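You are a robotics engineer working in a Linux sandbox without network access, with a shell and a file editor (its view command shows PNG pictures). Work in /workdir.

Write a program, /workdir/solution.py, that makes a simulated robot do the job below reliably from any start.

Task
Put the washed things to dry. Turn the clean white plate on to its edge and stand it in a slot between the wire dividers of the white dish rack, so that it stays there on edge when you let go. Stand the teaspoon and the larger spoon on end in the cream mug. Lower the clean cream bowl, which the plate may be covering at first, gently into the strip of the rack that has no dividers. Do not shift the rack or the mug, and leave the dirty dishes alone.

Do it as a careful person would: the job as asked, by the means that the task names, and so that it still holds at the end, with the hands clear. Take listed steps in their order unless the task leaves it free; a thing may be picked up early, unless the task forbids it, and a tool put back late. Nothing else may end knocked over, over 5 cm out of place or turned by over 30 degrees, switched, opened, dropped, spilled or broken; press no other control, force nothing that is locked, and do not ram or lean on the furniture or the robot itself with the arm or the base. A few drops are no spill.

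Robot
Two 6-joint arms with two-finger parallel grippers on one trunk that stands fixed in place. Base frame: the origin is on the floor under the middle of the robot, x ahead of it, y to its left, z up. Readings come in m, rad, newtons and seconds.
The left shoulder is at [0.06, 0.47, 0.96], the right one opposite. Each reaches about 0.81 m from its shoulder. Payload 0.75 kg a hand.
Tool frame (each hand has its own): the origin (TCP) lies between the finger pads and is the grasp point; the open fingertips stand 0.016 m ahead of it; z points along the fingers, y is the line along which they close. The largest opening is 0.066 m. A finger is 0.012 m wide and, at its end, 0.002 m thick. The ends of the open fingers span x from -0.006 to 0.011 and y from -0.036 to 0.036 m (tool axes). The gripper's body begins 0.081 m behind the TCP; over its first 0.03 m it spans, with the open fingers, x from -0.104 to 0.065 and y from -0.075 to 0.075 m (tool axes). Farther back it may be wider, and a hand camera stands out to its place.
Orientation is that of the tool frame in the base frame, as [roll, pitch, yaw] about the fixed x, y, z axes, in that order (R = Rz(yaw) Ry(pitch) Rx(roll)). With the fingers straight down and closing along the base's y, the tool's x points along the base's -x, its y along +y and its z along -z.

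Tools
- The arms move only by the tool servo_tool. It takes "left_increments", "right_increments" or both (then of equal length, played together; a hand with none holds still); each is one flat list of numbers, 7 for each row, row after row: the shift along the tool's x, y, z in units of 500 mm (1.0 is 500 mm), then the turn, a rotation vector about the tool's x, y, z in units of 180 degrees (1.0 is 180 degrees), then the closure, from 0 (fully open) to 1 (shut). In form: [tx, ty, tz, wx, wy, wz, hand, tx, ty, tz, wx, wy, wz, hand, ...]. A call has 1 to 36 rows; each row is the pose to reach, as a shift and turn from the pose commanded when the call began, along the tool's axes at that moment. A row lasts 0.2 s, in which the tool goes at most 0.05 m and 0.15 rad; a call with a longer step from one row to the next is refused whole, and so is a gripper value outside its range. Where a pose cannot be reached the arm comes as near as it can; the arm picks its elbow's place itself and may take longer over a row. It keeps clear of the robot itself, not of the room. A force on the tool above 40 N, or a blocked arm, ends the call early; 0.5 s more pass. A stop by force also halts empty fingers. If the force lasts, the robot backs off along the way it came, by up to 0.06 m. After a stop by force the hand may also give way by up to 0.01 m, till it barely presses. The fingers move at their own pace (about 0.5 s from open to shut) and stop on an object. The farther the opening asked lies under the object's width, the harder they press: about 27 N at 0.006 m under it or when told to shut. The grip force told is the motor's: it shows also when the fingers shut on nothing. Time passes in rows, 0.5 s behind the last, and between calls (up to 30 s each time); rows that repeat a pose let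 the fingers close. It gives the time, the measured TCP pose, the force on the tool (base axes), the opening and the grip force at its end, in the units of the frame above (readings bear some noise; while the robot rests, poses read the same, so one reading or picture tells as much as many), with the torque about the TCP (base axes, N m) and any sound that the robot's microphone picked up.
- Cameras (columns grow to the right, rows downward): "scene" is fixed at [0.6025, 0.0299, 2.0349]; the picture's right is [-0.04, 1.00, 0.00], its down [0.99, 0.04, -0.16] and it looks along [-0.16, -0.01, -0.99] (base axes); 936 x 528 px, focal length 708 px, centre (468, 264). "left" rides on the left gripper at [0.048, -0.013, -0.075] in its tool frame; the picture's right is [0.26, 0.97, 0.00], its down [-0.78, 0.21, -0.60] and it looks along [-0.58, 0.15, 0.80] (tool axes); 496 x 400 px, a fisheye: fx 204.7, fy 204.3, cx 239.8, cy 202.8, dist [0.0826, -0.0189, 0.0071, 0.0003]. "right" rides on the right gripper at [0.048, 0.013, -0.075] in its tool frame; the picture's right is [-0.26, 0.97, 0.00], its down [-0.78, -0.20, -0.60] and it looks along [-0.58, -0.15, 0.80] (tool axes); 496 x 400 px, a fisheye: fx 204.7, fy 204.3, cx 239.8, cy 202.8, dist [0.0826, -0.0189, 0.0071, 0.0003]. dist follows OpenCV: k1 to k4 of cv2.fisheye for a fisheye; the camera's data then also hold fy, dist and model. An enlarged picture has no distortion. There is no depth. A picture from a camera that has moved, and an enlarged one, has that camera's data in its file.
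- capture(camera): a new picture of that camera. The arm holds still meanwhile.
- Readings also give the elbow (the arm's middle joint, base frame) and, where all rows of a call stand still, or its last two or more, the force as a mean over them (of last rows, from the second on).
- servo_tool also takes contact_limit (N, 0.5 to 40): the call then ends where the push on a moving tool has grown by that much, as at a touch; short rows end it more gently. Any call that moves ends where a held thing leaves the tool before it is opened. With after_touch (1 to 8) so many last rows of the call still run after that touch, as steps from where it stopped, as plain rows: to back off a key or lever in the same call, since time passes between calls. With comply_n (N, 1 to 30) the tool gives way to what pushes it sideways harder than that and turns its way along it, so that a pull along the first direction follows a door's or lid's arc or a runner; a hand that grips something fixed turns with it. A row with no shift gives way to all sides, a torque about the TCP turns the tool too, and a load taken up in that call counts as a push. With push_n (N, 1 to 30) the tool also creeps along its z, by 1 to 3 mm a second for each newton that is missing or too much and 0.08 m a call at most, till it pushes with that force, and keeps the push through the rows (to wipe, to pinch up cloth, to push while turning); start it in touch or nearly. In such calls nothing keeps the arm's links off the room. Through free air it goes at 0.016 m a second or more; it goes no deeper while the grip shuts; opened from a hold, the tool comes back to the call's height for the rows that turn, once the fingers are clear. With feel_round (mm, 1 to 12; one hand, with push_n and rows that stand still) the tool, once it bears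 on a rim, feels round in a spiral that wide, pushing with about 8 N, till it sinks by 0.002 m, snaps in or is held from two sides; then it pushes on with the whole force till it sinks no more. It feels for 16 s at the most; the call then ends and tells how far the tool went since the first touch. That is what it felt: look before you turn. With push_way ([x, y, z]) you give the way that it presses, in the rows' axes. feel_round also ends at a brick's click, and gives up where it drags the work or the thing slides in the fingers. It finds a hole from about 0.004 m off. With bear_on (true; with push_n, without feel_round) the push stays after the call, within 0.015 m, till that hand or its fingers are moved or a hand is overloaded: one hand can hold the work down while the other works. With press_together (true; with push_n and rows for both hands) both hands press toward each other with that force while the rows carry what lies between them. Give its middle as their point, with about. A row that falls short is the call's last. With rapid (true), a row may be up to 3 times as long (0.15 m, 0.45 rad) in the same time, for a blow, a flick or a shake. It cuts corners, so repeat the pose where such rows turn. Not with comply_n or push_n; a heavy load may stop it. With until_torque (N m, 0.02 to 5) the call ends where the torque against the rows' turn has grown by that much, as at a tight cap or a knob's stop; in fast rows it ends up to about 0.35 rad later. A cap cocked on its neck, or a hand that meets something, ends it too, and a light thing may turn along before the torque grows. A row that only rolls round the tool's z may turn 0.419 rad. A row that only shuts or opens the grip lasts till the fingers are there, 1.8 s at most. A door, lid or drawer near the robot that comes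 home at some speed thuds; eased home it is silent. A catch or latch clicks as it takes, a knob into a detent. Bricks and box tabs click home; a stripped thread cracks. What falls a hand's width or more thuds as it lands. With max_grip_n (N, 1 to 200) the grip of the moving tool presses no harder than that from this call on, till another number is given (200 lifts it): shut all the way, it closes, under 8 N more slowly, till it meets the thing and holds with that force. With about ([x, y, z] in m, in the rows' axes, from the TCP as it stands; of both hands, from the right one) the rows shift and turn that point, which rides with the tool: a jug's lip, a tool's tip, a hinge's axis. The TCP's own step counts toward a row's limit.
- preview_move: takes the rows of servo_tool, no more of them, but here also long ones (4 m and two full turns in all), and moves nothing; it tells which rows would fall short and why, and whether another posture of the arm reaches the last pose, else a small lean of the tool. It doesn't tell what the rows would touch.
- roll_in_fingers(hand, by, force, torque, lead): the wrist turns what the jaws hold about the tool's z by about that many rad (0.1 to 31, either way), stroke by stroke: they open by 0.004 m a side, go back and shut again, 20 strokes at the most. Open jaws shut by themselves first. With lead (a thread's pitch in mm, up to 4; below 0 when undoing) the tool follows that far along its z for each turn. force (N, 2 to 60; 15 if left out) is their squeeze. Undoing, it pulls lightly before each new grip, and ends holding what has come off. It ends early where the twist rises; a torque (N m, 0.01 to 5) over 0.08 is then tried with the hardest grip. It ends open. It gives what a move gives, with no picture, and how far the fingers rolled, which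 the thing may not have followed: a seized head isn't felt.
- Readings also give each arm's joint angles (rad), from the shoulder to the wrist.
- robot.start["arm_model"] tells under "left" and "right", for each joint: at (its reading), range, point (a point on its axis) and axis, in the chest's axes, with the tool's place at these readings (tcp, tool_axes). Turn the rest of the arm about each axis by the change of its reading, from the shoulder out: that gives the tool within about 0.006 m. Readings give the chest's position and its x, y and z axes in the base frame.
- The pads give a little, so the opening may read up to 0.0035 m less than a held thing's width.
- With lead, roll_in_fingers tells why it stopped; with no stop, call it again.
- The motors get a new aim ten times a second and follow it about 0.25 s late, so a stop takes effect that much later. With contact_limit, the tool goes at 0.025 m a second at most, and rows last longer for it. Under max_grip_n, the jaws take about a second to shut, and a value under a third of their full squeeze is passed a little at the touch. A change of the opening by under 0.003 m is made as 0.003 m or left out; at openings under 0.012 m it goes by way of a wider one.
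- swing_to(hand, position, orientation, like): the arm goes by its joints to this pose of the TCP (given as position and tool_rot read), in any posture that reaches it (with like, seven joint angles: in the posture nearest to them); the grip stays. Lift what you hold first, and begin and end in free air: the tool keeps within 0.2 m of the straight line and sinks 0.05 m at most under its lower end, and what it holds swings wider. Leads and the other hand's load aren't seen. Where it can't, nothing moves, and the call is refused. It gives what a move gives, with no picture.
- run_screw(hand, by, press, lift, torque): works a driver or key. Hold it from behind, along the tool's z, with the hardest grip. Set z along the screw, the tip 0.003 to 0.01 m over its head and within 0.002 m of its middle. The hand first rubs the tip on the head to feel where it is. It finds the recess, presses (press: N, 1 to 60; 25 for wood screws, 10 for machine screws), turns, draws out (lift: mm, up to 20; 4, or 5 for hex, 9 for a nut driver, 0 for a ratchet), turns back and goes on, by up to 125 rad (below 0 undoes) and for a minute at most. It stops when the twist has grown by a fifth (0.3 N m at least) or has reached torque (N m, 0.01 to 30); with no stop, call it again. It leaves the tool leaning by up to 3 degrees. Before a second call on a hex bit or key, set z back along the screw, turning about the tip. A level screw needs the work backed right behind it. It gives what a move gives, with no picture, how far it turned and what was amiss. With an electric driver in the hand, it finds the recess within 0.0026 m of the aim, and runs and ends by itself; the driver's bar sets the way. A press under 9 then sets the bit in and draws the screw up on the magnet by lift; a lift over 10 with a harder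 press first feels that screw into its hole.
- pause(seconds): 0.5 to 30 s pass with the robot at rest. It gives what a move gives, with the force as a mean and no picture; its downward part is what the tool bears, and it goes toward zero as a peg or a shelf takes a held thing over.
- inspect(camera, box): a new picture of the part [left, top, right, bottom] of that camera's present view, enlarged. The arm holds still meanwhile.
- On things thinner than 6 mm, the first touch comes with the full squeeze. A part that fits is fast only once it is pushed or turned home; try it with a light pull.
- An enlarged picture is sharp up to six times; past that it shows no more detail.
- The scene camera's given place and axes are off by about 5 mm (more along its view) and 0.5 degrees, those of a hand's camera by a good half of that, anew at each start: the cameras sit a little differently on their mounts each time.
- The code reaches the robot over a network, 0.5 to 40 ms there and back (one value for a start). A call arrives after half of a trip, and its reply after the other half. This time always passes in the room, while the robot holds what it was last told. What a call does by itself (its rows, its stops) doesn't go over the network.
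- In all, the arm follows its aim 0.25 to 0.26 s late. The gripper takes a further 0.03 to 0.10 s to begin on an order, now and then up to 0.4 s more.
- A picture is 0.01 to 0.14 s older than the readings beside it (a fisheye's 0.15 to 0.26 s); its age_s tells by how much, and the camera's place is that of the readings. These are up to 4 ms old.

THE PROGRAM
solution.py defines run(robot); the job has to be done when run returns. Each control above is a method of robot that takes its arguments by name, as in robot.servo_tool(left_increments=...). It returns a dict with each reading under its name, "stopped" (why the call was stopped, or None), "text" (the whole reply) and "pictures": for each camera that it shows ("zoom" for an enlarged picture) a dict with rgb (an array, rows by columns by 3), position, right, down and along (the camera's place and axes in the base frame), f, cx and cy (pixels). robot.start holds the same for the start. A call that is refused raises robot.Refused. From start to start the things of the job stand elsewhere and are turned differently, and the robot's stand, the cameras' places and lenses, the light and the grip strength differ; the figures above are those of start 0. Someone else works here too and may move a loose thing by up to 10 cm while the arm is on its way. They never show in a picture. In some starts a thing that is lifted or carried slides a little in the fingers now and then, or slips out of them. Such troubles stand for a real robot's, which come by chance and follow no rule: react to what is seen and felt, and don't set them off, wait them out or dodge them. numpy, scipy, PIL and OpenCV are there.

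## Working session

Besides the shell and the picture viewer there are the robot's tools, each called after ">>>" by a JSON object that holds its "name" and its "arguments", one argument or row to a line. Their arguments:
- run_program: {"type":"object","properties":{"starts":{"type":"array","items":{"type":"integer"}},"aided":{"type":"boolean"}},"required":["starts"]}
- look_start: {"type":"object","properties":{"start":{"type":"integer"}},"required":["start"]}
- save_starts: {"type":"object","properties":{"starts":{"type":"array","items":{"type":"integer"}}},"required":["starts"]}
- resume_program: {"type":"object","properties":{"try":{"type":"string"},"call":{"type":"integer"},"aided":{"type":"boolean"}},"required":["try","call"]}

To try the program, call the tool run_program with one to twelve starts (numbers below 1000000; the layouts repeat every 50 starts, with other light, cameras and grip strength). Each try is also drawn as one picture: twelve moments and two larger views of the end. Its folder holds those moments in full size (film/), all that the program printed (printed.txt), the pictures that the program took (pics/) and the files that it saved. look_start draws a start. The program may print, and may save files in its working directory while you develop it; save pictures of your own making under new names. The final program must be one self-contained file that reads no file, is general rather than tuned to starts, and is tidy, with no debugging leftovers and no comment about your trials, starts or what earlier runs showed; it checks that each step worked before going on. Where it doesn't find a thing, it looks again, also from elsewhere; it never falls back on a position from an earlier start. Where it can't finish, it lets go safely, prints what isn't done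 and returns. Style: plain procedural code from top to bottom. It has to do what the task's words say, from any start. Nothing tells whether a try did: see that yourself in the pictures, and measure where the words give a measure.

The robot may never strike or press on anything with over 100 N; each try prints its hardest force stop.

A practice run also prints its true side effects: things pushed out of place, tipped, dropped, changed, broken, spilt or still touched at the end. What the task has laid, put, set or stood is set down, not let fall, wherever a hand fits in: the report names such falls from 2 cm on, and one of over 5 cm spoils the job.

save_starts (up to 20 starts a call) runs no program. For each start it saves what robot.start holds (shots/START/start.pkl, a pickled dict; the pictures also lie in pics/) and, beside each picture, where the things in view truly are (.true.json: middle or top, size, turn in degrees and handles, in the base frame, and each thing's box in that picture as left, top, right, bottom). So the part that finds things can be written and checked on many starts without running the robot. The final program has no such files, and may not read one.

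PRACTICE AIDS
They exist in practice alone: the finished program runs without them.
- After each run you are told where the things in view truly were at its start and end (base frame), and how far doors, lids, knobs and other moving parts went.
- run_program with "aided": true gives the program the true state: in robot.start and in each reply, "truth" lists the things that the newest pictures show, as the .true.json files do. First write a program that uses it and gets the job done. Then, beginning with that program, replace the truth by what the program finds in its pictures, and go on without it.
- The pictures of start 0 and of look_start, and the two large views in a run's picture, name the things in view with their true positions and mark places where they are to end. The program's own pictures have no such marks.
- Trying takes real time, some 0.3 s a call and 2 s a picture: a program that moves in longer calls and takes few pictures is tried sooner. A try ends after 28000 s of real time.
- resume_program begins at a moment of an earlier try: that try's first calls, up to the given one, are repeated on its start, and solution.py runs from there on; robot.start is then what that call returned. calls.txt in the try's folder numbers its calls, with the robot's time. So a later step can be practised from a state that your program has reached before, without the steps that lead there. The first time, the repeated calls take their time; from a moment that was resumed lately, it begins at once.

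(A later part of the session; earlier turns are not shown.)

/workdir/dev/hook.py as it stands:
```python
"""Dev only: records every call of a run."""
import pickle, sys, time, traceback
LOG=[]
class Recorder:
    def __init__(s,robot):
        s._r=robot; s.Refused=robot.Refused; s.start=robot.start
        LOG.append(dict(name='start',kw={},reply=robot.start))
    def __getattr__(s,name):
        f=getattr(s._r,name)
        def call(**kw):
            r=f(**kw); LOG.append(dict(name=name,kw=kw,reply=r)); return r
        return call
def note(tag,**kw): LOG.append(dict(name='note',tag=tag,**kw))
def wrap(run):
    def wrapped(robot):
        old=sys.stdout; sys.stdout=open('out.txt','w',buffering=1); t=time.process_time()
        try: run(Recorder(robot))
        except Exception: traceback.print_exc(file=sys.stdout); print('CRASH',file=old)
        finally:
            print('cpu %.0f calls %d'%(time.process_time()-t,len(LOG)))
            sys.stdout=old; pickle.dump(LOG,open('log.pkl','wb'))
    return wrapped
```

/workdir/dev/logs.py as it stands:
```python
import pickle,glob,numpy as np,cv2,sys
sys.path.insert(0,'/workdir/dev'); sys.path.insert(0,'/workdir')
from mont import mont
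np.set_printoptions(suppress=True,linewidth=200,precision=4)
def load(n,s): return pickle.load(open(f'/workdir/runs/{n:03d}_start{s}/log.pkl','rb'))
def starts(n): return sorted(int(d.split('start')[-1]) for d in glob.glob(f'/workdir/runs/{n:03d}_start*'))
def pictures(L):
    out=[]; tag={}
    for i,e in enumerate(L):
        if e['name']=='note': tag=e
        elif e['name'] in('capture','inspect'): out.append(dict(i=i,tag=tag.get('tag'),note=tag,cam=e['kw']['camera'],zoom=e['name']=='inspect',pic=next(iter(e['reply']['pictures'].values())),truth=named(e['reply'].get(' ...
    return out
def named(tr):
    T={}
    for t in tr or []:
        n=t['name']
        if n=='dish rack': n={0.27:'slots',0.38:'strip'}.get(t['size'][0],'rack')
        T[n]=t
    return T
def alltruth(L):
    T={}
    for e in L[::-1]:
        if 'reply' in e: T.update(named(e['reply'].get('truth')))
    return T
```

```bash
cd /workdir && cat src/4_find.py
```

```text
# ---------------------------------------------------------------------------------- finding

# The heights at which a thing's frame is looked for, and the score from which it counts as seen.
HEIGHTS = {"plate": (COUNTER + 0.082, COUNTER + 0.02), "bowl": (COUNTER + 0.068,)}
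SEEN = {"plate": 0.55, "bowl": 0.48, "mug": 0.45, "teaspoon": 0.34, "spoon": 0.37}
SEEN_IN_MUG = {"teaspoon": 0.28, "spoon": 0.34}
# How far a held thing may slide along and twist about the tool's axes, and then its own x.
SLIP = {"plate": (1e-4, 1e-4, 0.012, 0.2, 0.8, 0.04, 1e-4, 1e-4),
        "bowl": (0.01, 0.002, 0.012, 0.25, 0.5, 0.05, 1e-4, 1e-4),
        **dict.fromkeys(SPOON_SCALE, (0.005, 0.002, 0.008, 0.03, 1.5, 0.08, 0.035, 0.5))}
# Where a hand's camera looks at its side of the counter: ahead, outward and its two slants.
STATIONS = [(-0.1, 0.35, 0.25, 0), (-0.06, 0.35, 0.4, 0.45), (0.02, 0.35, 0.25, 0), (-0.06, 0.33, 0.4, -0.4),
            (-0.1, 0.5, 0.3, 0), (0.04, 0.48, 0.25, 0.2), (0.02, 0.28, 0.15, -0.2)]
STAR = np.vstack([np.eye(3), -np.eye(3)])


def calibrate_mount(arm, picture):
    """Where the hand's camera sits on the tool, from the outline of the open fingertips."""
    flip = [1, -arm.outward, 1]
    near = [(.012, .042, -.002), (.0086, .033, .016), (-.0018, .033, .016), (-.0024, .0325, -.009)]
    far = [(.012, -.0419, -.0045), (.0083, -.033, .016), (-.0019, -.033, .016), (-.0066, -.0337, -.002)]
    tips = np.vstack([strokes(pair, 0.002) for tip in (near, far) for pair in zip(tip, tip[1:])]) * flip
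    view = make_view(picture)
    view.image = 40 * np.log(view.image + 10)
    view.pose = np.linalg.inv(arm.read) @ view.pose
    view.pose[:3, 3] = np.array([0.0482, 0.0128, -0.0747]) * flip
    offset, _ = fit(partial(likeness, [view], [tips], 0.8), lambda step: shift(*step), [0.008, 0.008, 0.012], 6000)
    return np.linalg.inv(offset) @ view.pose


def enlarge(robot, camera, pose, points):
    """An enlarged view of what lies between these points, from a camera whose pose may be given."""
    whole = make_view(robot.start["pictures"][camera], pose)
    pixels = pixels_of(whole, points)
    size = np.array(whole.image.shape[1::-1])
    low = np.clip([pixels.real.min(), pixels.imag.min()], 0, size - 60)
    high = np.clip([pixels.real.max(), pixels.imag.max()], low + 60, size)
    reply = robot.inspect(camera=camera, box=[int(edge) for edge in (*low, *high)])
    return make_view(reply["pictures"]["zoom"], pose)


def snapshot(arm):
    return make_view(arm.robot.capture(camera=arm.side)["pictures"][arm.side], true_pose(arm) @ arm.mount)


def close_up(arm, centre, radius):
    """A view through the hand's camera, enlarged round a point."""
    return enlarge(arm.robot, arm.side, true_pose(arm) @ arm.mount, centre + radius * STAR)


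def scene_view(world, centre, radius):
    """A view through the scene camera, enlarged round a point."""
    return enlarge(world.robot, "scene", world.fixed_camera, centre + radius * STAR)


def settled(rack):
    """The rack's pose as seen from afar, set right by the fact that it stands on the counter.

    It stands level, or with a foot or two over the counter's edge and at most one foot in the air.
    """
    feet = np.sort(carry(rack, RACK_FEET)[:, Z])
    if feet[-1] - feet[0] < 0.013:
        return shift(*rack[:2, 3], COUNTER) @ turn(Z, np.arctan2(rack[Y, X], rack[X, X]))
    return shift(z=COUNTER - feet[-2]) @ rack


def fit_rack(view, guess, blur, reach):
    return fit(partial(likeness, [view], OUTLINES["rack"], blur), lambda step: nudge(guess, step.T),
               [reach] * 3 + [4 * reach] * 3, 4000, 100)


def rack_guesses(view, middle, reach):
    """Likely poses of the rack, standing level or tipped over the counter's front edge."""
    guesses = []
    for roll, pitch in ((0, 0), (2.5, -4), (-2.5, -4)):
        tipping = shift(*middle) @ turn(X, roll * DEG) @ turn(Y, pitch * DEG) @ shift(*-middle)
        askew = make_view(view.picture, np.linalg.inv(tipping) @ view.pose)
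        guesses += [tipping @ guess for guess in scan(askew, "rack", COUNTER, middle, reach)]
    return guesses + [guess @ turn(Z, np.pi) for guess in guesses[::4]]


def find_rack(world):
    """Looks for the rack with the scene camera, first between the arms and then all round."""
    for reach in (0.3, 0.45):
        corners = world.middle + [(x, y, z) for x in (-reach, reach) for y in (-0.1 - reach, 0.1 + reach)
                                  for z in (0, 0.13)]
        view = enlarge(world.robot, "scene", None, corners)
        guesses = rack_guesses(view, world.middle, reach) + [world.things.get("rack", shift(*world.middle))]
        pose, score = max((fit_rack(view, guess, 2, 0.03) for guess in guesses), key=lambda found: found[1])
        if score > 0.3:
            view = enlarge(world.robot, "scene", None, carry(pose, 1.1 * BALLS["rack"][:, :3]))
            pose = fit_rack(view, pose, 1.5, 0.012)[0]
            world.things["rack"] = settled(pose)
            offset = (world.things["rack"] - pose) @ [0, 0, 0.08, 1]
            world.fixed_camera = shift(*offset[:3]) @ view.pose
            return
        for arm in world.arms:
            stand_by(world, arm)
    raise Trouble("the rack is not to be seen")


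def stand_by(world, arm):
    """Takes a hand up and out of the way, to its own side."""
    look_over(world, arm, world.middle + [-0.04, 0.42 * arm.outward, 0], 0.4, (0.25, 0))


def glance(world, arm, reach=0.018, swing=0.045):
    """The hand camera's whole view. If that shows the rack, the arm's readings are corrected by it."""
    view, hand, rack = snapshot(arm), true_pose(arm), world.things["rack"]
    seen, score = fit(partial(likeness, [view], OUTLINES["rack"], 1.5),
                      lambda step: hand @ np.linalg.inv(nudge(hand, step.T)) @ rack,
                      [reach] * 3 + [swing] * 3, 12000, 100)
    view.shows_rack = score > (0.3 if any(each.holds for each in world.arms) else 0.4)  # A load hides much of it.
    if view.shows_rack:
        learn_error(arm, rack @ np.linalg.inv(seen) @ hand)
        view.pose = true_pose(arm) @ arm.mount
    return view


def orient(world, arm):
    """Finds the error of an arm's readings from a view of the whole rack."""
    for ahead, outward in ((-0.05, 0.08), (-0.08, 0.14), (-0.02, 0.11)):
        look_over(world, arm, world.things["rack"][:3, 3] + [ahead, outward * arm.outward, 0.03], 0.4, (0.25, 0))
        if glance(world, arm, 0.028, 0.12).shows_rack:
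            return stand_by(world, arm)
    raise Trouble(f"the {arm.side} camera does not show the rack")


def refine(score, name, guess, reach, rise=0.002):
    """The best scoring pose near a guess, at the same tilt, and its score."""
    spread = [reach, reach, rise if name in HEIGHTS else 1e-4, 8 * reach if name in SPOON_SCALE else 1e-4]
    tries = int(2e6 * reach * (2 * reach + 5 * rise))
    return fit(score, lambda step: shift(*step[:3]) @ guess @ turn(Z, step[3]), spread, tries, 25)


def tipped(pose, step):
    return shift(*step[:3]) @ pose @ turn(X, step[3]) @ turn(Y, step[4])


def locate_dish(views, name, guess, tilt=0.45):
    """The pose near a guess, tilted or not, on which several views agree best, and its score."""
    def score(poses):  # Seen on edge, a rim fits any straight line.
        return np.mean([agreement(view, OUTLINES[name][0], poses, 3) * np.minimum(4 * openness(view, poses), 1)
                        for view in views], 0)

    return fit(score, partial(tipped, guess), [0.03, 0.03, 0.025, tilt, tilt], 20000, 100)


def locate_spoon(views, name, mug):
    """The pose of a spoon that leans in the mug on which several views agree best, and its score."""
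    handle = OUTLINES[name][0]
    along = handle[:, 0, X] / SPOON_SCALE[name]
    parts = [handle[along < -0.06], handle[(along >= -0.06) & (along < -0.015)]]
    for view in views:
        overlook(view, OUTLINES["mug"][0], mug, 1.5)

    def leaning(step):
        spin, skew, lean, roll, rise = step
        on_rim = mug @ turn(Z, spin) @ shift(0.031, 0, 0.095) @ turn(Z, skew)
        return on_rim @ shift(-0.083 * np.tan(0.5 + lean), 0, rise - 0.081) @ on_end(name, 0.5 + lean, roll)

    def scores_in(view, poses):  # The views do not quite agree, so each has some play.
        plays = np.vstack([np.zeros(3), 0.002 * view.pose[:3, :2].T, -0.002 * view.pose[:3, :2].T])
        scores = np.array([[agreement(view, part, shift(*play) @ poses, 1.5) for part in parts] for play in plays])
        return np.take_along_axis(scores, scores.sum(1).argmax(0)[None, None], 0)[0]

    def score(poses):  # Lines in the background fit some parts in some views, so the worse half counts.
        return np.sort(np.vstack([scores_in(view, poses) for view in views]), 0)[:len(views)].mean(0)

    return fit(score, leaning, [4, 0.6, 0.25, 2.5, 0.008], 20000, 100)


def doubt(world, name, pose):
    """A thing is less likely to lie far from where it last was, or where it has been sought in vain."""
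    def way_from(other):
        return length(pose[:2, 3] - other[:2, 3])

    misses = sum(way_from(other) < 0.02 for other in world.not_seen_at[name])
    return 0.05 * misses ** 0.7 + 0.06 * (way_from(world.things.get(name, pose)) > 0.15)


def is_over_rack(world, pose):
    across, along, _ = (np.linalg.inv(world.things["rack"]) @ pose)[:3, 3]
    return abs(across) < 0.15 and abs(along) < 0.2


def recognise(world, views, name, middle, unsure, least):
    """The pose of a thing on which two of the views agree best, or None. It mustn't lie in sure things."""
    def is_free(pose):
        spoons = [world.things[other] for other in set(SPOON_SCALE) & set(world.things) - unsure]
        if is_over_rack(world, pose) or any(length(pose[:3, 3] - spoon[:3, 3]) < 0.03 for spoon in spoons):
            return False
        skip = "counter", "room", "rack", *unsure  # A thing may reach under the rack's edge or lean on it.
        return crowding(world, world.arms[0], pose, BALLS[name], -0.02, skip) == 0

    for view in views:
        mark_bare_counter(world, view)
    scores = [partial(spoon_likeness, view, name) if name in SPOON_SCALE else
              partial(likeness, [view], OUTLINES[name], 1.2) for view in views]
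    guesses = [refine(score, name, guess, 0.008) for view, score in zip(views, scores)
               for height in HEIGHTS.get(name, [COUNTER]) for guess in scan(view, name, height, middle, 0.3)]
    guesses.sort(key=lambda guess: -guess[1])
    best = None
    for pose, value in guesses:
        if value > least and is_free(pose):
            fits = [refine(score, name, pose, 0.008) for score in scores]
            value = np.sort([value for _, value in fits])[-2:].mean() - doubt(world, name, pose)
            if value > least:
                best, least, best_fits = pose, value, fits
    if name in HEIGHTS and name in world.things:  # It may have fallen and lie askew.
        askew = [locate_dish(views, name, pose, 0.9) for pose, _ in guesses[:6]]
        askew = [(pose, value) for pose, value in askew if value > 0.35 and is_free(pose)]
        pose, _ = max(askew, key=lambda found: found[1], default=(best, 0))
        return pose if best is None or pose[Z, Z] < np.cos(12 * DEG) else best
    if best is not None and name == "mug":
        spins = turn(Z, np.arange(0, 360, 3) * DEG)
        votes = sum(value * agreement(view, MUG_HANDLE, pose @ spins) for view, (pose, value) in zip(views, best_fits))
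        return best @ spins[votes.argmax()]
    return best


def find(world, arm, name):
    """Looks for a thing, and for its neighbours, from ever more places."""
    names = ("plate", "bowl") if name in HEIGHTS else ("mug", "spoon", "teaspoon")
    names = [other for other in names if other == name or other not in (*world.placed, arm.holds)]
    leeway = 0 if name in world.put_in else 0.08  # If it must lie here, the best match has to do at last.
    views = world.survey = []
    for ahead, outward, *slant in STATIONS:
        target = world.middle + [ahead, outward * arm.outward, 0.01]
        look_over(world, arm, target, 0.4, (slant[0], -arm.outward * slant[1]))
        glance(world, arm)
        views.append(close_up(arm, target + [0.04, 0, 0], 0.21))
        if len(views) in (3, 5, 7):
            unsure = {*names, *world.placed}
            for other in names:
                least = SEEN[other] - leeway * (other == name and len(views) == 7)
                pose = recognise(world, views, other, world.middle + [0, 0.4 * arm.outward, 0], unsure, least)
                if pose is not None:
                    world.things[other] = pose
                    unsure.remove(other)
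            if name not in unsure and "mug" not in unsure:
                world.known |= set(names) - unsure
                if name in HEIGHTS:
                    world.left_limit = world.things[name][Y, 3] + 0.19
                return
    raise Trouble(f"the {name if name in unsure else 'mug'} is not to be seen")


def sight(world, view, name, reach):
    """Tells if a view from nearby shows a thing within reach of where it was, and notes where exactly."""
    score = partial(agreement, view, np.vstack(OUTLINES[name]))  # From so near, a part may be out of view.
    guess = world.things[name]
    if name == "plate":  # It is seen at a flat angle, where a slight error in the camera's tilt tells.
        pose, value = fit(score, partial(tipped, guess), [reach] * 3 + [0.03 + 2 * reach] * 2, 20000, 80)
    else:
        pose, value = refine(score, name, guess, reach, reach if name == "bowl" else 0.002)
    if value < (0.5 + 14 * reach) * SEEN[name]:  # A wider search finds better chance matches.
        world.not_seen_at[name].append(guess)
        return False
    world.things[name] = pose
    return True


def fit_grip(name, hand, grip, width, pairs, own, reach):
    """The hand's pose and the grip that best explain two outside cameras' views and the hand's own."""
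    outline, pads = OUTLINES[name], hand @ shift(z=0.01)
    spread = np.r_[[reach] * 3, SLIP[name]]
    if name in SPOON_SCALE:
        spread[-1] = 0.5 if width > 0.003 else 2  # A handle that has rolled lies flat between the pads.
        pairs = [(change_in(old, new, hand), change_in(new, old, hand)) for old, new in pairs]
    else:
        pairs = [[difference_of(view, *pair) for view in pair] for pair in pairs]

    def poses_for(step):
        held = pads @ nudge(np.eye(4), step[3:9].T) @ shift(z=-0.01) @ grip
        held = held @ shift(step[9], 0, 0.007) @ turn(X, step[10]) @ shift(z=-0.007)
        return np.array([held, shift(*step[:3]) @ held])

    def score(poses):
        if name in SPOON_SCALE:  # A camera whose view is blocked has no say.
            outside = sum(excess(cover(pair, name, poses[1])) for pair in pairs)
            return outside / 2 + 0.3 * agreement(own, outline[0], poses[0], 1.5)
        outside = sum(likeness(pair, outline, 3 if name == "plate" else 1.5, poses[1]) for pair in pairs)
        return (outside + likeness([own], outline, 1.5, poses[0])) / 3

    caution = 0.1 if name in SPOON_SCALE else 0.03
    wide = fit(score, poses_for, spread, 12000, 150, caution)
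    spread[7] = 0.25  # A wider swing between the pads is rare, and has to explain the views clearly better.
    narrow = fit(score, poses_for, spread, 12000, 150, caution)
    (held, seen), value = wide if wide[1] > narrow[1] + 0.05 else narrow
    return seen @ np.linalg.inv(held) @ hand, np.linalg.inv(hand) @ held, value


def measure_grip(world, arm, helper, reach, least):
    """Finds how the held thing has slid or twisted between the pads, and where it truly hangs.

    Two cameras see it before and after a short move; the difference hides the background.
    """
    start = true_pose(arm)
    centre = (start @ arm.grip)[:3, 3] + [0, 0, 0.01]
    before = close_up(helper, centre, 0.14), scene_view(world, centre, 0.14)
    across = np.cross(centre - true_pose(helper)[:3, 3], [0, 0, 1])
    aside = shift(*np.outer(across / length(across), [0.04, -0.04])[:2], 0.02) @ start
    cost = crowding(world, arm, aside, outer_balls(arm), 0.04) + posture_cost(world, arm, [aside])
    slide(arm, aside[cost.argmin()])
    after = close_up(helper, centre, 0.14), scene_view(world, centre, 0.14)
    hand = true_pose(arm)
    for view in before:
        view.pose = hand @ np.linalg.inv(start) @ view.pose
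    own = snapshot(arm) if arm.holds == "plate" else close_up(arm, (hand @ arm.grip)[:3, 3], 0.1)
    hand, grip, score = fit_grip(arm.holds, hand, arm.first_grip, arm.width, list(zip(before, after)), own, reach)
    if score > least:
        arm.grip = grip
        learn_error(arm, hand)
    return score > least
```

```bash
cd /workdir && cat src/5_job.py
```

```text
# ---------------------------------------------------------------------------------- the job

def helper_of(world, arm):
    return world.arms[arm is world.arms[0]]


def pinches(arm):
    return arm.opening == 0 and 0.0008 < arm.width < 0.016


def shortfall(arm, goal):
    return goal[:3, 3] - true_pose(arm)[:3, 3]


def pick(world, arm, name, may_detour):
    """Takes a thing and lifts it. Gives the spot on which it has to be laid first, if any."""
    for _ in range(3):
        (choice, spot), expected = plan_grip(world, arm, name, may_detour), world.things[name]
        arm.opening = WIDEST
        travel(world, arm, way_to_grip(name, expected, choice)[0])
        if not sight(world, glance(world, arm), name, 0.035 if name == "plate" else 0.018):
            raise Trouble(f"the {name} is not where it was")
        if length(difference(world.things[name], expected)[:3]) < 0.012:
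            break
    arm.retreat = true_pose(arm)
    set_grip(arm, OPENING[name])
    slide(arm, way_to_grip(name, world.things[name], choice)[1])
    if not sight(world, snapshot(arm), name, 0.008):
        raise Trouble(f"the {name} has been moved")
    way = way_to_grip(name, world.things[name], choice)
    if name in SPOON_SCALE:
        creep(arm, [way[2] @ shift(z=-0.012), way[2], shift(z=-0.008) @ way[2]], 2, 14)
    else:
        creep(arm, [way[2] @ shift(z=-0.015), way[2]], 4, 4)
    if length(shortfall(arm, way[2])) > 0.014:
        raise Trouble(f"the hand was held up on its way to the {name}")
    set_grip(arm, 0)
    if not pinches(arm) or name in SPOON_SCALE and arm.width < 0.003:
        world.not_seen_at[name].append(world.things[name])
        raise Trouble(f"the fingers did not get a good hold of the {name}")
    arm.holds, arm.retreat = name, way[4]
    arm.grip = arm.first_grip = np.linalg.inv(grip_on(name, choice))
    if name == "plate" and "bowl" not in world.known and world.things[name][Z, 3] > COUNTER + 0.06:
        world.things["bowl"] = shift(z=-0.014) @ world.things[name]  # That is what it has been lying on.
    creep(arm, way[3:4], 7)
    slide(arm, way[4])
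    arm.retreat = None
    return spot


def watch(world, arm, name, centre, distance, aside):
    """Brings a hand's camera to bear on a thing, from its own side. Tells if it sees the rack."""
    edge_on = abs(world.things["rack"][X, Y]) if name == "plate" else 0
    look_over(world, arm, centre, distance, (RANDOM.uniform(0.2, 0.4) + 0.45 * edge_on, -aside * arm.outward))
    return glance(world, arm).shows_rack


def line_up(world, arm, name):
    """Brings the held thing over its place, checks how it hangs, and gives the way down."""
    helper = helper_of(world, arm)
    if name in SPOON_SCALE:
        look_over(world, arm, world.things["mug"][:3, 3] + [0, 0, 0.095], 0.26, (0.5, 0))
        if not sight(world, glance(world, arm), "mug", 0.018):
            find(world, arm, "mug")
    for least in (0.3, 0.3, 0.2, 0.2):  # If a camera's view stays blocked, a weaker match has to do.
        choice, cost = choose(partial(rest_cost, world, arm, name, arm.grip), REST_RANGE[name])
        if cost > 0.1:
            raise Trouble(f"there is no room to put the {name} in")
        over = way_to_rest(world, name, choice)[0]
        tool = over @ np.linalg.inv(arm.grip)
        travel(world, arm, tool)
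        shown = watch(world, helper, name, over[:3, 3], 0.5, 1), glance(world, arm).shows_rack
        if not any(shown) and name in HEIGHTS:
            stand_by(world, helper)
            stand_by(world, arm)
            find_rack(world)
            raise Trouble("the rack was not seen in its place")
        if measure_grip(world, arm, helper, 0.005 if all(shown) else 0.015, least):
            choice, price = choose(partial(rest_cost_from, world, arm, name, tool), REST_RANGE[name])
            if price < cost + 0.012:
                return way_to_rest(world, name, choice)
        stand_by(world, helper)
    raise Trouble(f"the {name} could not be lined up")


def let_go(world, arm):
    """Opens the fingers round what has been set down, and draws them back."""
    name, hand = arm.holds, true_pose(arm)
    way = shift(z=[0.035, 0.07]) @ hand if name == "bowl" else hand @ shift(z=[-0.035, -0.07])
    arm.holds, arm.retreat, world.things[name] = None, way[1], hand @ arm.grip
    set_grip(arm, RELEASE[name])
    creep(arm, way[:1], 7)
    slide(arm, way[1], 0.012)
    arm.retreat = None


def put(world, arm, name):
    """Sets the held thing down in its place."""
    tools = line_up(world, arm, name) @ np.linalg.inv(arm.grip)
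    arm.retreat = tools[0]
    beyond = [] if name in SPOON_SCALE else [shift(z=-0.006) @ tools[-1]]
    creep(arm, [*tools, *beyond], 4, 15, 0.003)
    if length(shortfall(arm, tools[-1])) > 0.018:
        raise Trouble(f"the {name} did not go right down")
    world.put_in.add(name)
    let_go(world, arm)


def is_in_rack(world, arm, name):
    """Looks at a dish that has been set down, with both hands' cameras."""
    for each in world.arms:
        stand_by(world, each)
    find_rack(world)  # It may have rocked under the load.
    helper, centre = helper_of(world, arm), world.things[name][:3, 3]
    watch(world, arm, name, centre, 0.33, 0.5)
    watch(world, helper, name, centre, 0.5, 1)
    pose, score = locate_dish([close_up(camera, centre, 0.12) for camera in (arm, helper)], name, world.things[name])
    if score < (0.2 if name == "plate" else 0.35):
        return False
    world.things[name] = pose
    world.known.add(name)
    inside = np.linalg.inv(world.things["rack"]) @ pose
    across, along, height = inside[:3, 3]
    if name == "plate":
        return abs(inside[Y, Z]) > 0.9 and height < 0.14 and DIVIDERS[0] - 0.01 < along < DIVIDERS[-1] + 0.01
    return inside[Z, Z] > 0.9 and height < 0.11 and across < -0.05


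def is_in_mug(world, arm, name):
    """Looks from three sides for a spoon's handle that leans on the mug's rim."""
    mug, views = world.things["mug"], []
    centre = mug[:3, 3] + [0, 0, 0.115]
    for ahead, outward in ((0.25, 0.8), (0.7, 0), (0.25, -0.8)):
        look_over(world, arm, centre, 0.28, (ahead + RANDOM.uniform(-0.1, 0.1), -outward * arm.outward))
        view = close_up(arm, centre, 0.11)
        rim = partial(likeness, [view], OUTLINES["mug"], 1.2)
        seen, _ = fit(rim, lambda step: shift(*step) @ mug, [0.025] * 3, 12000)
        view.pose = mug @ np.linalg.inv(seen) @ view.pose
        views.append(view)
    pose, score = locate_spoon(views, name, mug)
    if score > SEEN_IN_MUG[name]:
        world.things[name] = pose
    return score > SEEN_IN_MUG[name]


def is_in_place(world, arm, name):
    return is_in_rack(world, arm, name) if name in HEIGHTS else is_in_mug(world, arm, name)


def is_by_its_place(world, name):
    """Tells if a thing was last known to be in the rack or the mug."""
    if name not in world.things:
        return False
    if name in HEIGHTS:
        return is_over_rack(world, world.things[name])
    return "mug" in world.things and length(world.things[name][:2, 3] - world.things["mug"][:2, 3]) < 0.06


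def way_down(arm):
    """The shift that would take the held thing straight down to the counter."""
    return shift(z=COUNTER - carry(true_pose(arm) @ arm.grip, BALLS[arm.holds][:, :3])[:, Z].min())


def back_off(world, arm, name):
    """After trouble, takes the hand back out."""
    if arm.holds and not pinches(arm):
        world.things[name] = shift(z=0.01) @ way_down(arm) @ true_pose(arm) @ arm.grip
        arm.holds = None
    if not arm.holds:
        set_grip(arm, OPENING[name])
    if arm.retreat is not None:
        goal, arm.retreat = arm.retreat, None
        slide(arm, goal, 0.012)


def set_down(world, arm, spot):
    """Lays the held thing on a spot of the counter, or back where it was taken from.

    A spoon that has twisted between the pads twists back as it touches, so the hand does not follow it.
    """
    tool = spot @ np.linalg.inv(arm.first_grip if arm.holds in SPOON_SCALE else arm.grip)
    travel(world, arm, shift(z=0.07) @ tool)
    arm.retreat = shift(z=0.07) @ tool
    creep(arm, [shift(z=0.02) @ tool, shift(z=-0.004) @ tool], 3, 10)
    let_go(world, arm)


def give_up(world, arm):
    """Lowers what can be neither placed nor put back till it bears on something, and lets go."""
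    creep(arm, [way_down(arm) @ true_pose(arm)], 4)
    let_go(world, arm)


def attempt(step, world, *arguments):
    """Runs a step and gives what it gives, or None after trouble."""
    try:
        return step(world, *arguments)
    except (Trouble, world.robot.Refused) as trouble:
        print("Trouble:", trouble)
        return None


def move_to_place(world, arm, name):
    """One go at a thing, from wherever the last one ended. Tells if the thing is in its place."""
    stand_by(world, helper_of(world, arm))
    if not arm.holds:
        if is_by_its_place(world, name):
            if is_in_place(world, arm, name):
                return True
            stand_by(world, helper_of(world, arm))
            if name in world.known:  # It seems to sit askew there, but it may as well have fallen out.
                attempt(find, world, arm, name)
        if name not in world.known:
            find(world, arm, name)
        spot = pick(world, arm, name, True)
        if spot is not None:
            set_down(world, arm, spot)
            pick(world, arm, name, False)
    put(world, arm, name)
    return is_in_place(world, arm, name)


def put_to_dry(world, arm, name):
    """Has several goes at a thing. If it won't go in from one grip, it is put back and taken anew."""
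    for go in range(1, 10):
        if arm.holds not in (None, name):
            return
        if attempt(move_to_place, world, arm, name):
            world.placed.append(name)
            return
        world.known.discard(name)
        attempt(back_off, world, arm, name)
        if arm.holds and go % 3 == 0:
            attempt(set_down, world, arm, world.things[name])
            attempt(back_off, world, arm, name)
    if arm.holds:
        attempt(give_up, world, arm)


def make_arm(robot, side, outward):
    arm = SimpleNamespace(robot=robot, side=side, outward=outward, shoulder=np.array([0.06, 0.47 * outward, 0.96]),
                          error=NO_ERROR, opening=WIDEST, holds=None, grip=None, first_grip=None, retreat=None)
    take_reading(arm, robot.start)
    arm.aim, arm.mount = arm.read, calibrate_mount(arm, robot.start["pictures"][side])
    return arm


def get_bearings(world):
    find_rack(world)
    world.middle = np.r_[world.things["rack"][:2, 3], COUNTER]
    for arm in world.arms:
        orient(world, arm)
    return True


def run(robot):
    left, right = make_arm(robot, "left", 1), make_arm(robot, "right", -1)
    world = SimpleNamespace(robot=robot, arms=[left, right], things={}, known=set(), put_in=set(), placed=[],
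                            survey=[], not_seen_at={name: [] for name in SEEN},
                            middle=np.array([0.42, 0, COUNTER]), left_limit=0.58)
    steps = [(left, "plate"), (right, "teaspoon"), (right, "spoon"), (left, "bowl")]
    if any(attempt(get_bearings, world) for _ in range(2)):
        for arm, name in steps:
            put_to_dry(world, arm, name)
    for arm in world.arms:
        attempt(stand_by, world, arm)
    undone = [name for _, name in steps if name not in world.placed]
    print("Not put to dry: " + ", ".join(undone) if undone else "All four things are put to dry.")
```

```bash
cd /workdir && cat dev/diag.py | head -80; cat runs/046_start153/out.txt | cut -c1-170 | tail -90
```

```text
# ---- dev wrapper
import sys; sys.path.insert(0,'/workdir/dev')
import hook, logs
np.set_printoptions(suppress=True,linewidth=200)
W=[]; NM={'plate':'side plate','bowl':'cereal bowl'}
def _chain(n=3):
    f=sys._getframe(2); out=[]
    while f and len(out)<n:
        k=f.f_code.co_name
        if k not in('g','attempt','<listcomp>','<genexpr>','<lambda>') and k[0]!='_': out.append(k)
        f=f.f_back
    return '<'.join(out)
def _wrap(name,after=None,before=None):
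    f=globals()[name]
    def g(*a,**k):
        b=before(*a) if before else None; r=f(*a,**k)
        if after: after(r,b,*a)
        return r
    globals()[name]=g
def _t(): return '%d'%(len(hook.LOG))
def _pic(arm):
    hook.note(_chain(4).split('<',0)[0],read=arm.read,hand=true_pose(arm),error=arm.error.copy(),mount=arm.mount,holds=arm.holds,grip=arm.grip,things=dict(W[0].things)); return hook.LOG[-1]
def _truth(name):
    for e in hook.LOG[::-1][:12]:
        t=logs.named(e.get('reply',{}).get('truth')).get(NM.get(name,name))
        if t: return t
def _fix():
    for e in hook.LOG[::-1]:
        s=logs.named(e.get('reply',{}).get('truth')).get('strip')
        if s:
            r=W[0].things['rack']; return shift(*s['top'][:2],.9)@turn(Z,(s['yaw']+90)*DEG)@shift(.083)@np.linalg.inv(shift(*r[:2,3],.9)@turn(Z,np.arctan2(r[1,0],r[0,0])))
def _err(name,P):
    t=_truth(name); F=_fix()
    if not t or F is None or 'centre' not in t: return ''
    c=(F@P@{'plate':shift(z=-.01),'bowl':shift(z=-.034),'spoon':shift(z=.009),'teaspoon':shift(z=.007),'mug':shift(.019,0,.0475)}[name])[:3,3]
    return 'err %s'%((c-t['centre'])*1000).round().astype(int)
SC=[0]
_wrap('fit',lambda r,b,*a:SC.__setitem__(0,r[1]))
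_wrap('find_rack',lambda r,b,w:print(_t(),'rack %.2f'%SC[0],w.things['rack'][:3,3].round(3),(w.things['rack'][2,:2]/DEG).round(1)),lambda w:W.append(w))
def _g(r,b,w,arm,*a):
    b['hand0']=b['hand']; b['hand']=true_pose(arm); d=difference(b['hand'],b['hand0']); b['score']=SC[0]
    print(_t(),'  glance',arm.side[0],b['tag'].split('<')[0],'%.2f'%SC[0],*(['%.0fmm %.1fdeg'%(length(d[:3])*1000,length(d[3:])/DEG)] if r.shows_rack else []))
_wrap('glance',_g,lambda w,arm,*a:_pic(arm))
_snapshot=snapshot
def snapshot(arm):
    if _chain(1)!='glance': _pic(arm)
    return _snapshot(arm)
_wrap('close_up',None,lambda arm,*a:_pic(arm))
_refine=refine; RF=[]
def refine(*a):
    o=_refine(*a); RF.append(o); return o
def _rec(P,b,w,views,name,mid,uns,least):
    near=lambda p:P is not None and length(difference(p,P)[:2])<.02 and (name not in SPOON_SCALE or abs(difference(p,P)[5])<.3)
    print(_t(),' recognise',name,len(views),'best %.2f other %.2f'%(max([s for p,s in RF if near(p)]+[0]),max([s for p,s in RF if not near(p)]+[0])),*([P[:3,3].round(3),'tilt %.0f'%(np.arccos(min(1,P[2,2]))/DEG),_err(name,P)] if P is not None else ['NONE']),*(['askew %.2f'%max(LD)] if LD else []))
LD=[]; _wrap('locate_dish',lambda r,*a:LD.append(r[1]))
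_wrap('recognise',_rec,lambda *a:(RF.clear(),LD.clear()))
_wrap('sight',lambda r,b,w,v,n,*_:print(_t(),' sight',n,'%.2f'%SC[0],r,(difference(w.things[n],b)[:3]*1000).round(),'%.0fdeg'%(length(difference(w.things[n],b)[3:])/DEG),_err(n,w.things[n])),lambda w,v,n,*_:w.things[n])
_wrap('choose',lambda r,b,cost,*rg:print(_t(),'choose %.3f'%r[1],r[0].round(2)))
def _m(r,b,w,arm,h,reach,least):
    d=difference(arm.grip@np.linalg.inv(b[0]),np.eye(4)); print(_t(),' grip',arm.holds,'%.2f'%SC[0],(d[:3]*1000).round(),(d[3:]/DEG).round(),'hand',(difference(true_pose(arm),FG[0])[:3]*1000).round(),_err(arm.holds,true_pose(arm)@arm.grip))
_wrap('measure_grip',_m,lambda w,arm,h,r,l:(arm.grip,))
FG=[0]
def _fg(name,hand,grip,width,pairs,own,reach):
    FG[0]=hand; hook.note('fit_grip',thing=name,hand_pose=hand,grip=grip,pairs=[[(v.picture,v.pose) for v in p] for p in pairs],own=(own.picture,own.pose),reach=reach,width=width,true=_truth(name),rack=W[0].things['rack'])
_wrap('fit_grip',None,_fg)
_wrap('shortfall',lambda r,b,*a:print(_t(),' short',_chain(1),(r*1000).round(),'w',a[0].width))
def _p(r,b,w,arm,n):
    t=_truth(n) or {}; print(_t(),'IN PLACE' if r else 'NOT IN PLACE',n,'%.2f'%SC[0],_err(n,w.things[n]),'true',t.get('centre'),t.get('tilt'))
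_wrap('is_in_place',_p)
def _ls(r,b,views,name,mug):
    hook.note('locate_spoon',thing=name,views=[(v.picture,v.pose) for v in views],mug=mug,true=_truth(name),rack=W[0].things['rack'])
    if name=='teaspoon': k=SC[0]; print(_t(),' aslarge %.2f'%_locate_spoon(views,'spoon',mug)[1]); SC[0]=k
_locate_spoon=locate_spoon; _wrap('locate_spoon',_ls)
def _pr(r,b,w,arm,goal):
    J=r[-1]; T=forward(arm,J,arm.error)[1]; h=crowding(w,arm,T,outer_balls(arm),0)+strain(w,arm,J)+2*load_strain(arm.holds,arm.grip,T)
    if h>.015: print(_t(),' HAZARD %.3f'%h,_chain(3))
_wrap('plan_route',_pr)
_take=take_reading
310 choose 0.320 [ 0.59  0.61 -1.39  0.03  0.  ]
Trouble: there is no room to put the teaspoon in
352   glance r find 0.63 6mm 0.9deg
358   glance r find 0.50 2mm 0.4deg
364   glance r find 0.61 5mm 0.1deg
366  recognise mug 3 best 0.70 other 0.39 [ 0.524 -0.406  0.9  ] tilt 0 err [1 0 1]
366  recognise spoon 3 best 0.50 other 0.41 [ 0.333 -0.388  0.9  ] tilt 0 err [7 0 0]
366  recognise teaspoon 3 best 0.59 other 0.47 [ 0.446 -0.465  0.9  ] tilt 0 err [ 4 -2  0]
366 choose 0.001 [-0.03  0.    0.14 -0.   -0.84  0.17  1.82  0.16  0.    0.  ]
369   glance r pick 0.04
369  sight teaspoon 0.53 True [-4.  2.  0.] 1deg err [0 1 0]
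373  sight teaspoon 0.46 True [-3.  3. -0.] 1deg err [-4  3  0]
394  short pick [ 0.  0. -3.] w 0.0214
406   glance r line_up 0.21
406  sight mug 0.63 True [-0.  1.  0.] 0deg err [1 2 1]
406 choose 0.001 [0.18 1.31 0.17 0.   0.  ]
413   glance l watch 0.70 6mm 1.0deg
415   glance r line_up 0.57 7mm 1.5deg
425  grip teaspoon 0.27 [-21.   9. -12.] [ 91. -43.  39.] hand [-1.  1. -0.] err [-25 -54  10]
425 choose 0.253 [ 0.54  1.1  -1.67  0.03  0.  ]
427 choose 0.219 [ 0.51  1.19 -1.65  0.03  0.  ]
Trouble: there is no room to put the teaspoon in
433   glance r line_up 0.19
433  sight mug 0.65 True [-2.  2.  0.] 0deg err [-1  4  1]
433 choose 0.220 [ 0.51  0.92 -1.64  0.03  0.  ]
Trouble: there is no room to put the teaspoon in
437   glance r line_up 0.19
437  sight mug 0.63 True [-0.  1.  0.] 0deg err [-1  4  1]
437 choose 0.220 [ 0.51  0.92 -1.64  0.03  0.  ]
Trouble: there is no room to put the teaspoon in
Trouble: the right arm stopped in row 1 (right hand): the held thing left the tool; the commanded pose is now the measured one
461   glance r find 0.62 5mm 1.3deg
467   glance r find 0.50 5mm 0.2deg
473   glance r find 0.63 6mm 0.6deg
475  recognise mug 3 best 0.74 other 0.39 [ 0.523 -0.406  0.9  ] tilt 0 err [0 1 1]
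475  recognise spoon 3 best 0.50 other 0.38 [ 0.333 -0.389  0.9  ] tilt 0 err [8 0 0]
475  recognise teaspoon 3 best 0.61 other 0.47 [ 0.442 -0.474  0.9  ] tilt 0 err [1 1 0]
475 choose 0.001 [-0.03  0.    0.1  -0.   -0.15  0.18  1.67  0.02  0.    0.  ]
478   glance r pick 0.04
478  sight teaspoon 0.62 True [-2. -1.  0.] 1deg err [-1  0  0]
482  sight teaspoon 0.56 True [-8.  3. -0.] 1deg err [-9  3  0]
504  short pick [-1.  0. -1.] w 0.0221
516   glance r line_up 0.21
516  sight mug 0.66 True [-1.  0.  0.] 0deg err [-1  1  1]
516 choose 0.001 [0.19 1.28 0.15 0.   0.  ]
523   glance l watch 0.67 2mm 0.4deg
525   glance r line_up 0.56 3mm 0.9deg
535  grip teaspoon 0.36 [-9.  2.  4.] [ 4.  7. -2.] hand [ 1. -1.  1.] err [ 2 -2 -3]
535 choose 0.000 [0.17 1.94 0.7  0.   0.  ]
573  short put [-1.  0.  0.] w 0.0075
594  aslarge 0.22
594 IN PLACE teaspoon 0.46 err [-1 -3 -2] true [0.507, -0.385, 0.972] 70
596 choose 0.002 [-0.05  0.04  0.07 -0.   -0.99  0.21  1.82  0.21  0.    0.  ]
601   glance r pick 0.25
601  sight spoon 0.49 True [-17.   2.  -0.] 0deg err [-9  2  0]
601 choose 0.001 [-0.05  0.02  0.01 -0.   -0.85  0.24  0.3   0.34  0.    0.  ]
604   glance r pick 0.24
604  sight spoon 0.50 True [ 0. -0.  0.] 0deg err [-9  2  0]
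608  sight spoon 0.49 True [ 7. -1. -0.] 1deg err [-2  1  0]
632  short pick [-0. -0.  2.] w 0.0272
647   glance r line_up 0.20
647  sight mug 0.51 True [2. 4. 0.] 0deg err [0 6 1]
647 choose 0.001 [0.35 1.82 0.58 0.   0.  ]
653   glance l watch 0.73 4mm 0.7deg
655   glance r line_up 0.58 3mm 0.5deg
665  grip spoon 0.40 [-8.  3.  3.] [ 8. -0. -2.] hand [ 0. -1. -1.] err [ 5 -4 -4]
665 choose 0.000 [0.41 2.02 0.59 0.   0.  ]
704  short put [-1.  0. -0.] w 0.0102
725 IN PLACE spoon 0.53 err [-1  3  2] true [0.495, -0.383, 0.983] 55
731   glance l find 0.51 10mm 1.7deg
737   glance l find 0.42 1mm 0.7deg
743   glance l find 0.33
745  recognise bowl 3 best 0.69 other 0.28 [0.491 0.339 0.968] tilt 0 err [-2  4  0] askew 0.56
745 choose 0.007 [-0.06  0.23 -0.36  0.   -0.38  3.43 -1.56  0.    0.    0.  ]
749   glance l pick 0.33
749  sight bowl 0.58 True [ 1. -1. -6.] 0deg err [-1  3 -6]
753  sight bowl 0.51 True [ 1.  2. -4.] 0deg err [  0   5 -11]
763  short pick [-1.  0.  0.] w 0.036
774 choose 0.006 [ 3.42 -1.56  0.    0.    0.  ]
780   glance r watch 0.45 4mm 1.1deg
782   glance l line_up 0.46 9mm 1.2deg
792  grip bowl 0.53 [ -4.   4. -12.] [13.  8. -0.] hand [ 2. -5.  3.] err [-2 -3  4]
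792 choose 0.018 [ 3.15 -1.43  0.    0.    0.  ]
845  short put [-4.  2.  6.] w 0.0109
863 rack 0.53 [ 0.42 -0.05  0.9 ] [0. 0.]
867   glance l watch 0.62 8mm 0.5deg
871   glance r watch 0.43 7mm 1.0deg
875 IN PLACE bowl 0.58 err [ 0  6 -6] true [0.336, -0.075, 0.968] 20
All four things are put to dry.
cpu 142 calls 880
```

```bash
cd /workdir && cat dev/rock.py; python3 dev/rock.py 46:153 | tail -40; ls runs/046_start153 runs/046_start153/film
```

```text
"""rock.py run start: rack, plate and bowl truth over time, in the rack's first frame"""
import sys; sys.path.insert(0,'/workdir/dev')
from logs import *
def go(r,s):
    L=load(r,s); T={}; last=None; c=None; ph=''
    for i,e in enumerate(L):
        if 'held' in e: ph=e['held'][0]
        elif e['name']=='servo_tool': ph='-'
        T.update(named(e.get('reply',{}).get('truth')))
        if 'strip' not in T or 'slots' not in T: continue
        if c is None:
            yaw=np.radians(T['strip']['yaw']+90); R=np.array([[np.cos(yaw),np.sin(yaw),0],[-np.sin(yaw),np.cos(yaw),0],[0,0,1]]); c=np.array(T['strip']['top'])+.083*R[0]; c[2]=.9
        f=lambda p:tuple((R@(np.array(p)-c)*1000).round().astype(int).tolist())
        k=[f(T['strip']['top']),f(T['slots']['top'])]+[f(T[n]['centre'])+(T[n].get('tilt'),) if n in T and abs(f(T[n]['centre'])[1])<200 and T[n]['centre'][2]<1.04 else None for n in('side plate','cereal bowl')]
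        if last is None or any((a is None)!=(b is None) or a and max(abs(x-y) for x,y in zip(a,b))>=(2 if j<2 else 5) for j,(a,b) in enumerate(zip(k,last))): print(' ',i,ph,*k); last=k
for a in sys.argv[1:]: print(a); go(*map(int,a.split(':')))
46:153
  0  (-83, 0, 24) (48, 40, 24) None None
  112 plate (-83, 0, 24) (48, 40, 24) (40, 149, 133, 85) None
  113 plate (-83, 0, 24) (48, 40, 24) (40, 150, 126, 85) None
  115 plate (-83, 0, 24) (48, 40, 24) (41, 150, 121, 84) None
  815 bowl (-83, 0, 24) (48, 40, 24) (42, 147, 120, 81) (-67, -21, 139, 12)
  816 bowl (-83, 0, 24) (48, 40, 24) (42, 147, 120, 81) (-65, -21, 134, 13)
  817 bowl (-83, 0, 24) (48, 40, 24) (42, 147, 120, 81) (-64, -20, 127, 13)
  818 bowl (-83, 0, 24) (48, 40, 24) (42, 147, 120, 81) (-65, -20, 121, 13)
  820 bowl (-83, 0, 24) (48, 40, 24) (42, 147, 120, 81) (-67, -20, 115, 13)
  821 bowl (-83, 0, 24) (48, 40, 24) (42, 147, 120, 81) (-66, -21, 110, 13)
  824 bowl (-83, 0, 24) (48, 40, 24) (42, 147, 120, 81) (-66, -20, 102, 12)
  826 bowl (-83, 0, 24) (48, 40, 24) (42, 147, 120, 81) (-68, -20, 93, 12)
  827 bowl (-83, 0, 24) (48, 40, 24) (42, 147, 120, 81) (-74, -21, 90, 10)
  829 bowl (-83, 0, 24) (48, 40, 24) (42, 147, 120, 81) (-76, -19, 82, 7)
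  831 bowl (-83, 0, 24) (48, 40, 24) (42, 147, 120, 81) (-74, -21, 77, 10)
  833 bowl (-83, 0, 24) (48, 40, 24) (42, 147, 120, 81) (-72, -22, 72, 15)
  836 bowl (-83, 0, 24) (48, 40, 24) (42, 147, 120, 81) (-69, -25, 68, 20)
  842 bowl (-83, 0, 24) (48, 40, 24) (42, 147, 120, 81) (-68, -21, 69, 26)
  848 - (-83, 0, 24) (48, 40, 24) (42, 147, 120, 81) (-64, -25, 68, 20)
runs/046_start153:
calls.txt
film
film.png
log.pkl
out.txt
pics
printed.txt
solution.py

runs/046_start153/film:
00_0s.png
01_44s.png
02_75s.png
03_114s.png
04_161s.png
05_244s.png
06_301s.png
07_421s.png
08_579s.png
09_753s.png
10_839s.png
11_961s.png
```

View /workdir/runs/046_start153/film.png

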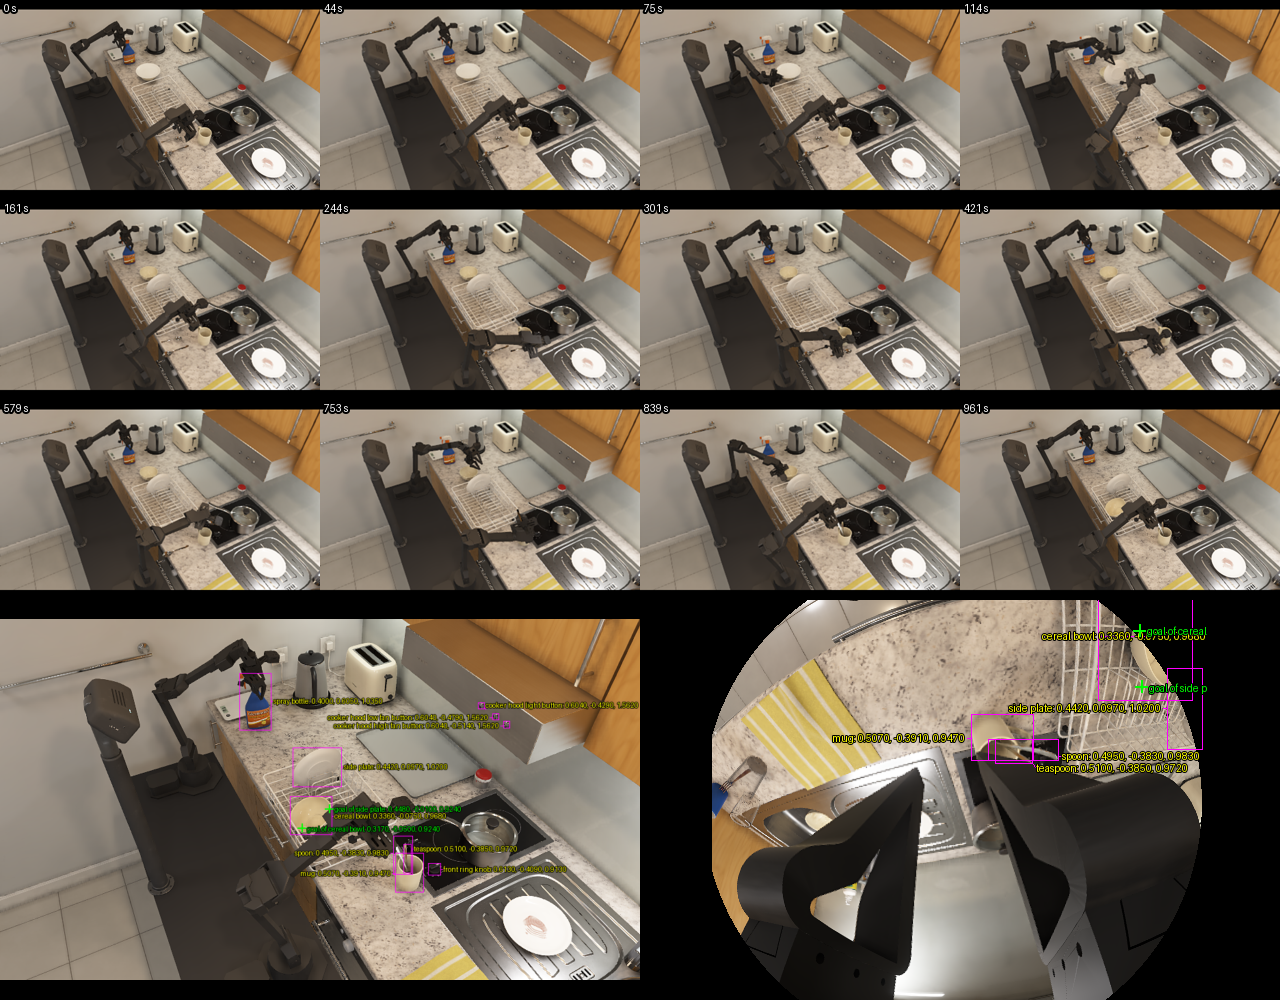

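```bash
cd /workdir && sed -n 1,62p runs/046_start153/out.txt | cut -c1-150 | tail -36; tail -c 1500 runs/046_start153/printed.txt
```

```text
163  recognise mug 3 best 0.71 other 0.35 [ 0.522 -0.406  0.9  ] tilt 0 err [0 1 1]
163  recognise spoon 3 best 0.50 other 0.38 [ 0.33  -0.389  0.9  ] tilt 0 err [4 0 0]
163  recognise teaspoon 3 best 0.47 other 0.48 [ 0.347 -0.302  0.9  ] tilt 0 err [4 1 0]
163 choose 0.030 [ 0.    0.45  0.23  0.22 -0.99  0.49  0.75 -0.55  0.01  0.  ]
163 choose 0.010 [ 0.01  0.43 -0.08 -0.   -0.27  0.1  -0.17  0.06]
167   glance r pick 0.32
167  sight teaspoon 0.37 True [-6.  1. -0.] 1deg err [-2  1  0]
171  sight teaspoon 0.42 True [-3.  1. -0.] 0deg err [-4  3  0]
191  short pick [-0.  1. -2.] w 0.0218
239 choose 0.001 [-0.03 -0.    0.08  0.   -0.55  0.18  1.27  0.04  0.    0.  ]
242   glance r pick 0.04
242  sight teaspoon 0.47 True [-2. -7.  0.] 0deg err [-2  2  1]
246  sight teaspoon 0.48 True [-5.  2. -0.] 2deg err [-7  4  1]
267  short pick [-2. -0. -1.] w 0.0221
279   glance r line_up 0.21
279  sight mug 0.65 True [ 0.  2. -0.] 0deg err [0 3 1]
279 choose 0.001 [0.2  1.21 0.08 0.   0.  ]
286   glance l watch 0.72 8mm 2.0deg
288   glance r line_up 0.55 8mm 1.1deg
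298  grip teaspoon 0.25 [-16.   9. -14.] [ 86. -51.  51.] hand [ 2.  2. -2.] err [-23 -47  18]
298 choose 0.363 [ 0.59  0.98 -1.58  0.03  0.  ]
300 choose 0.319 [ 0.59  0.68 -1.41  0.03  0.  ]
Trouble: there is no room to put the teaspoon in
306   glance r line_up 0.21
306  sight mug 0.69 True [2. 2. 0.] 0deg err [2 5 1]
306 choose 0.320 [ 0.59  0.6  -1.39  0.03  0.  ]
Trouble: there is no room to put the teaspoon in
310   glance r line_up 0.20
310  sight mug 0.70 True [-0.  0. -0.] 0deg err [2 5 1]
310 choose 0.320 [ 0.59  0.61 -1.39  0.03  0.  ]
Trouble: there is no room to put the teaspoon in
352   glance r find 0.63 6mm 0.9deg
358   glance r find 0.50 2mm 0.4deg
364   glance r find 0.61 5mm 0.1deg
366  recognise mug 3 best 0.70 other 0.39 [ 0.524 -0.406  0.9  ] tilt 0 err [1 0 1]
366  recognise spoon 3 best 0.50 other 0.41 [ 0.333 -0.388  0.9  ] tilt 0 err [7 0 0]
```

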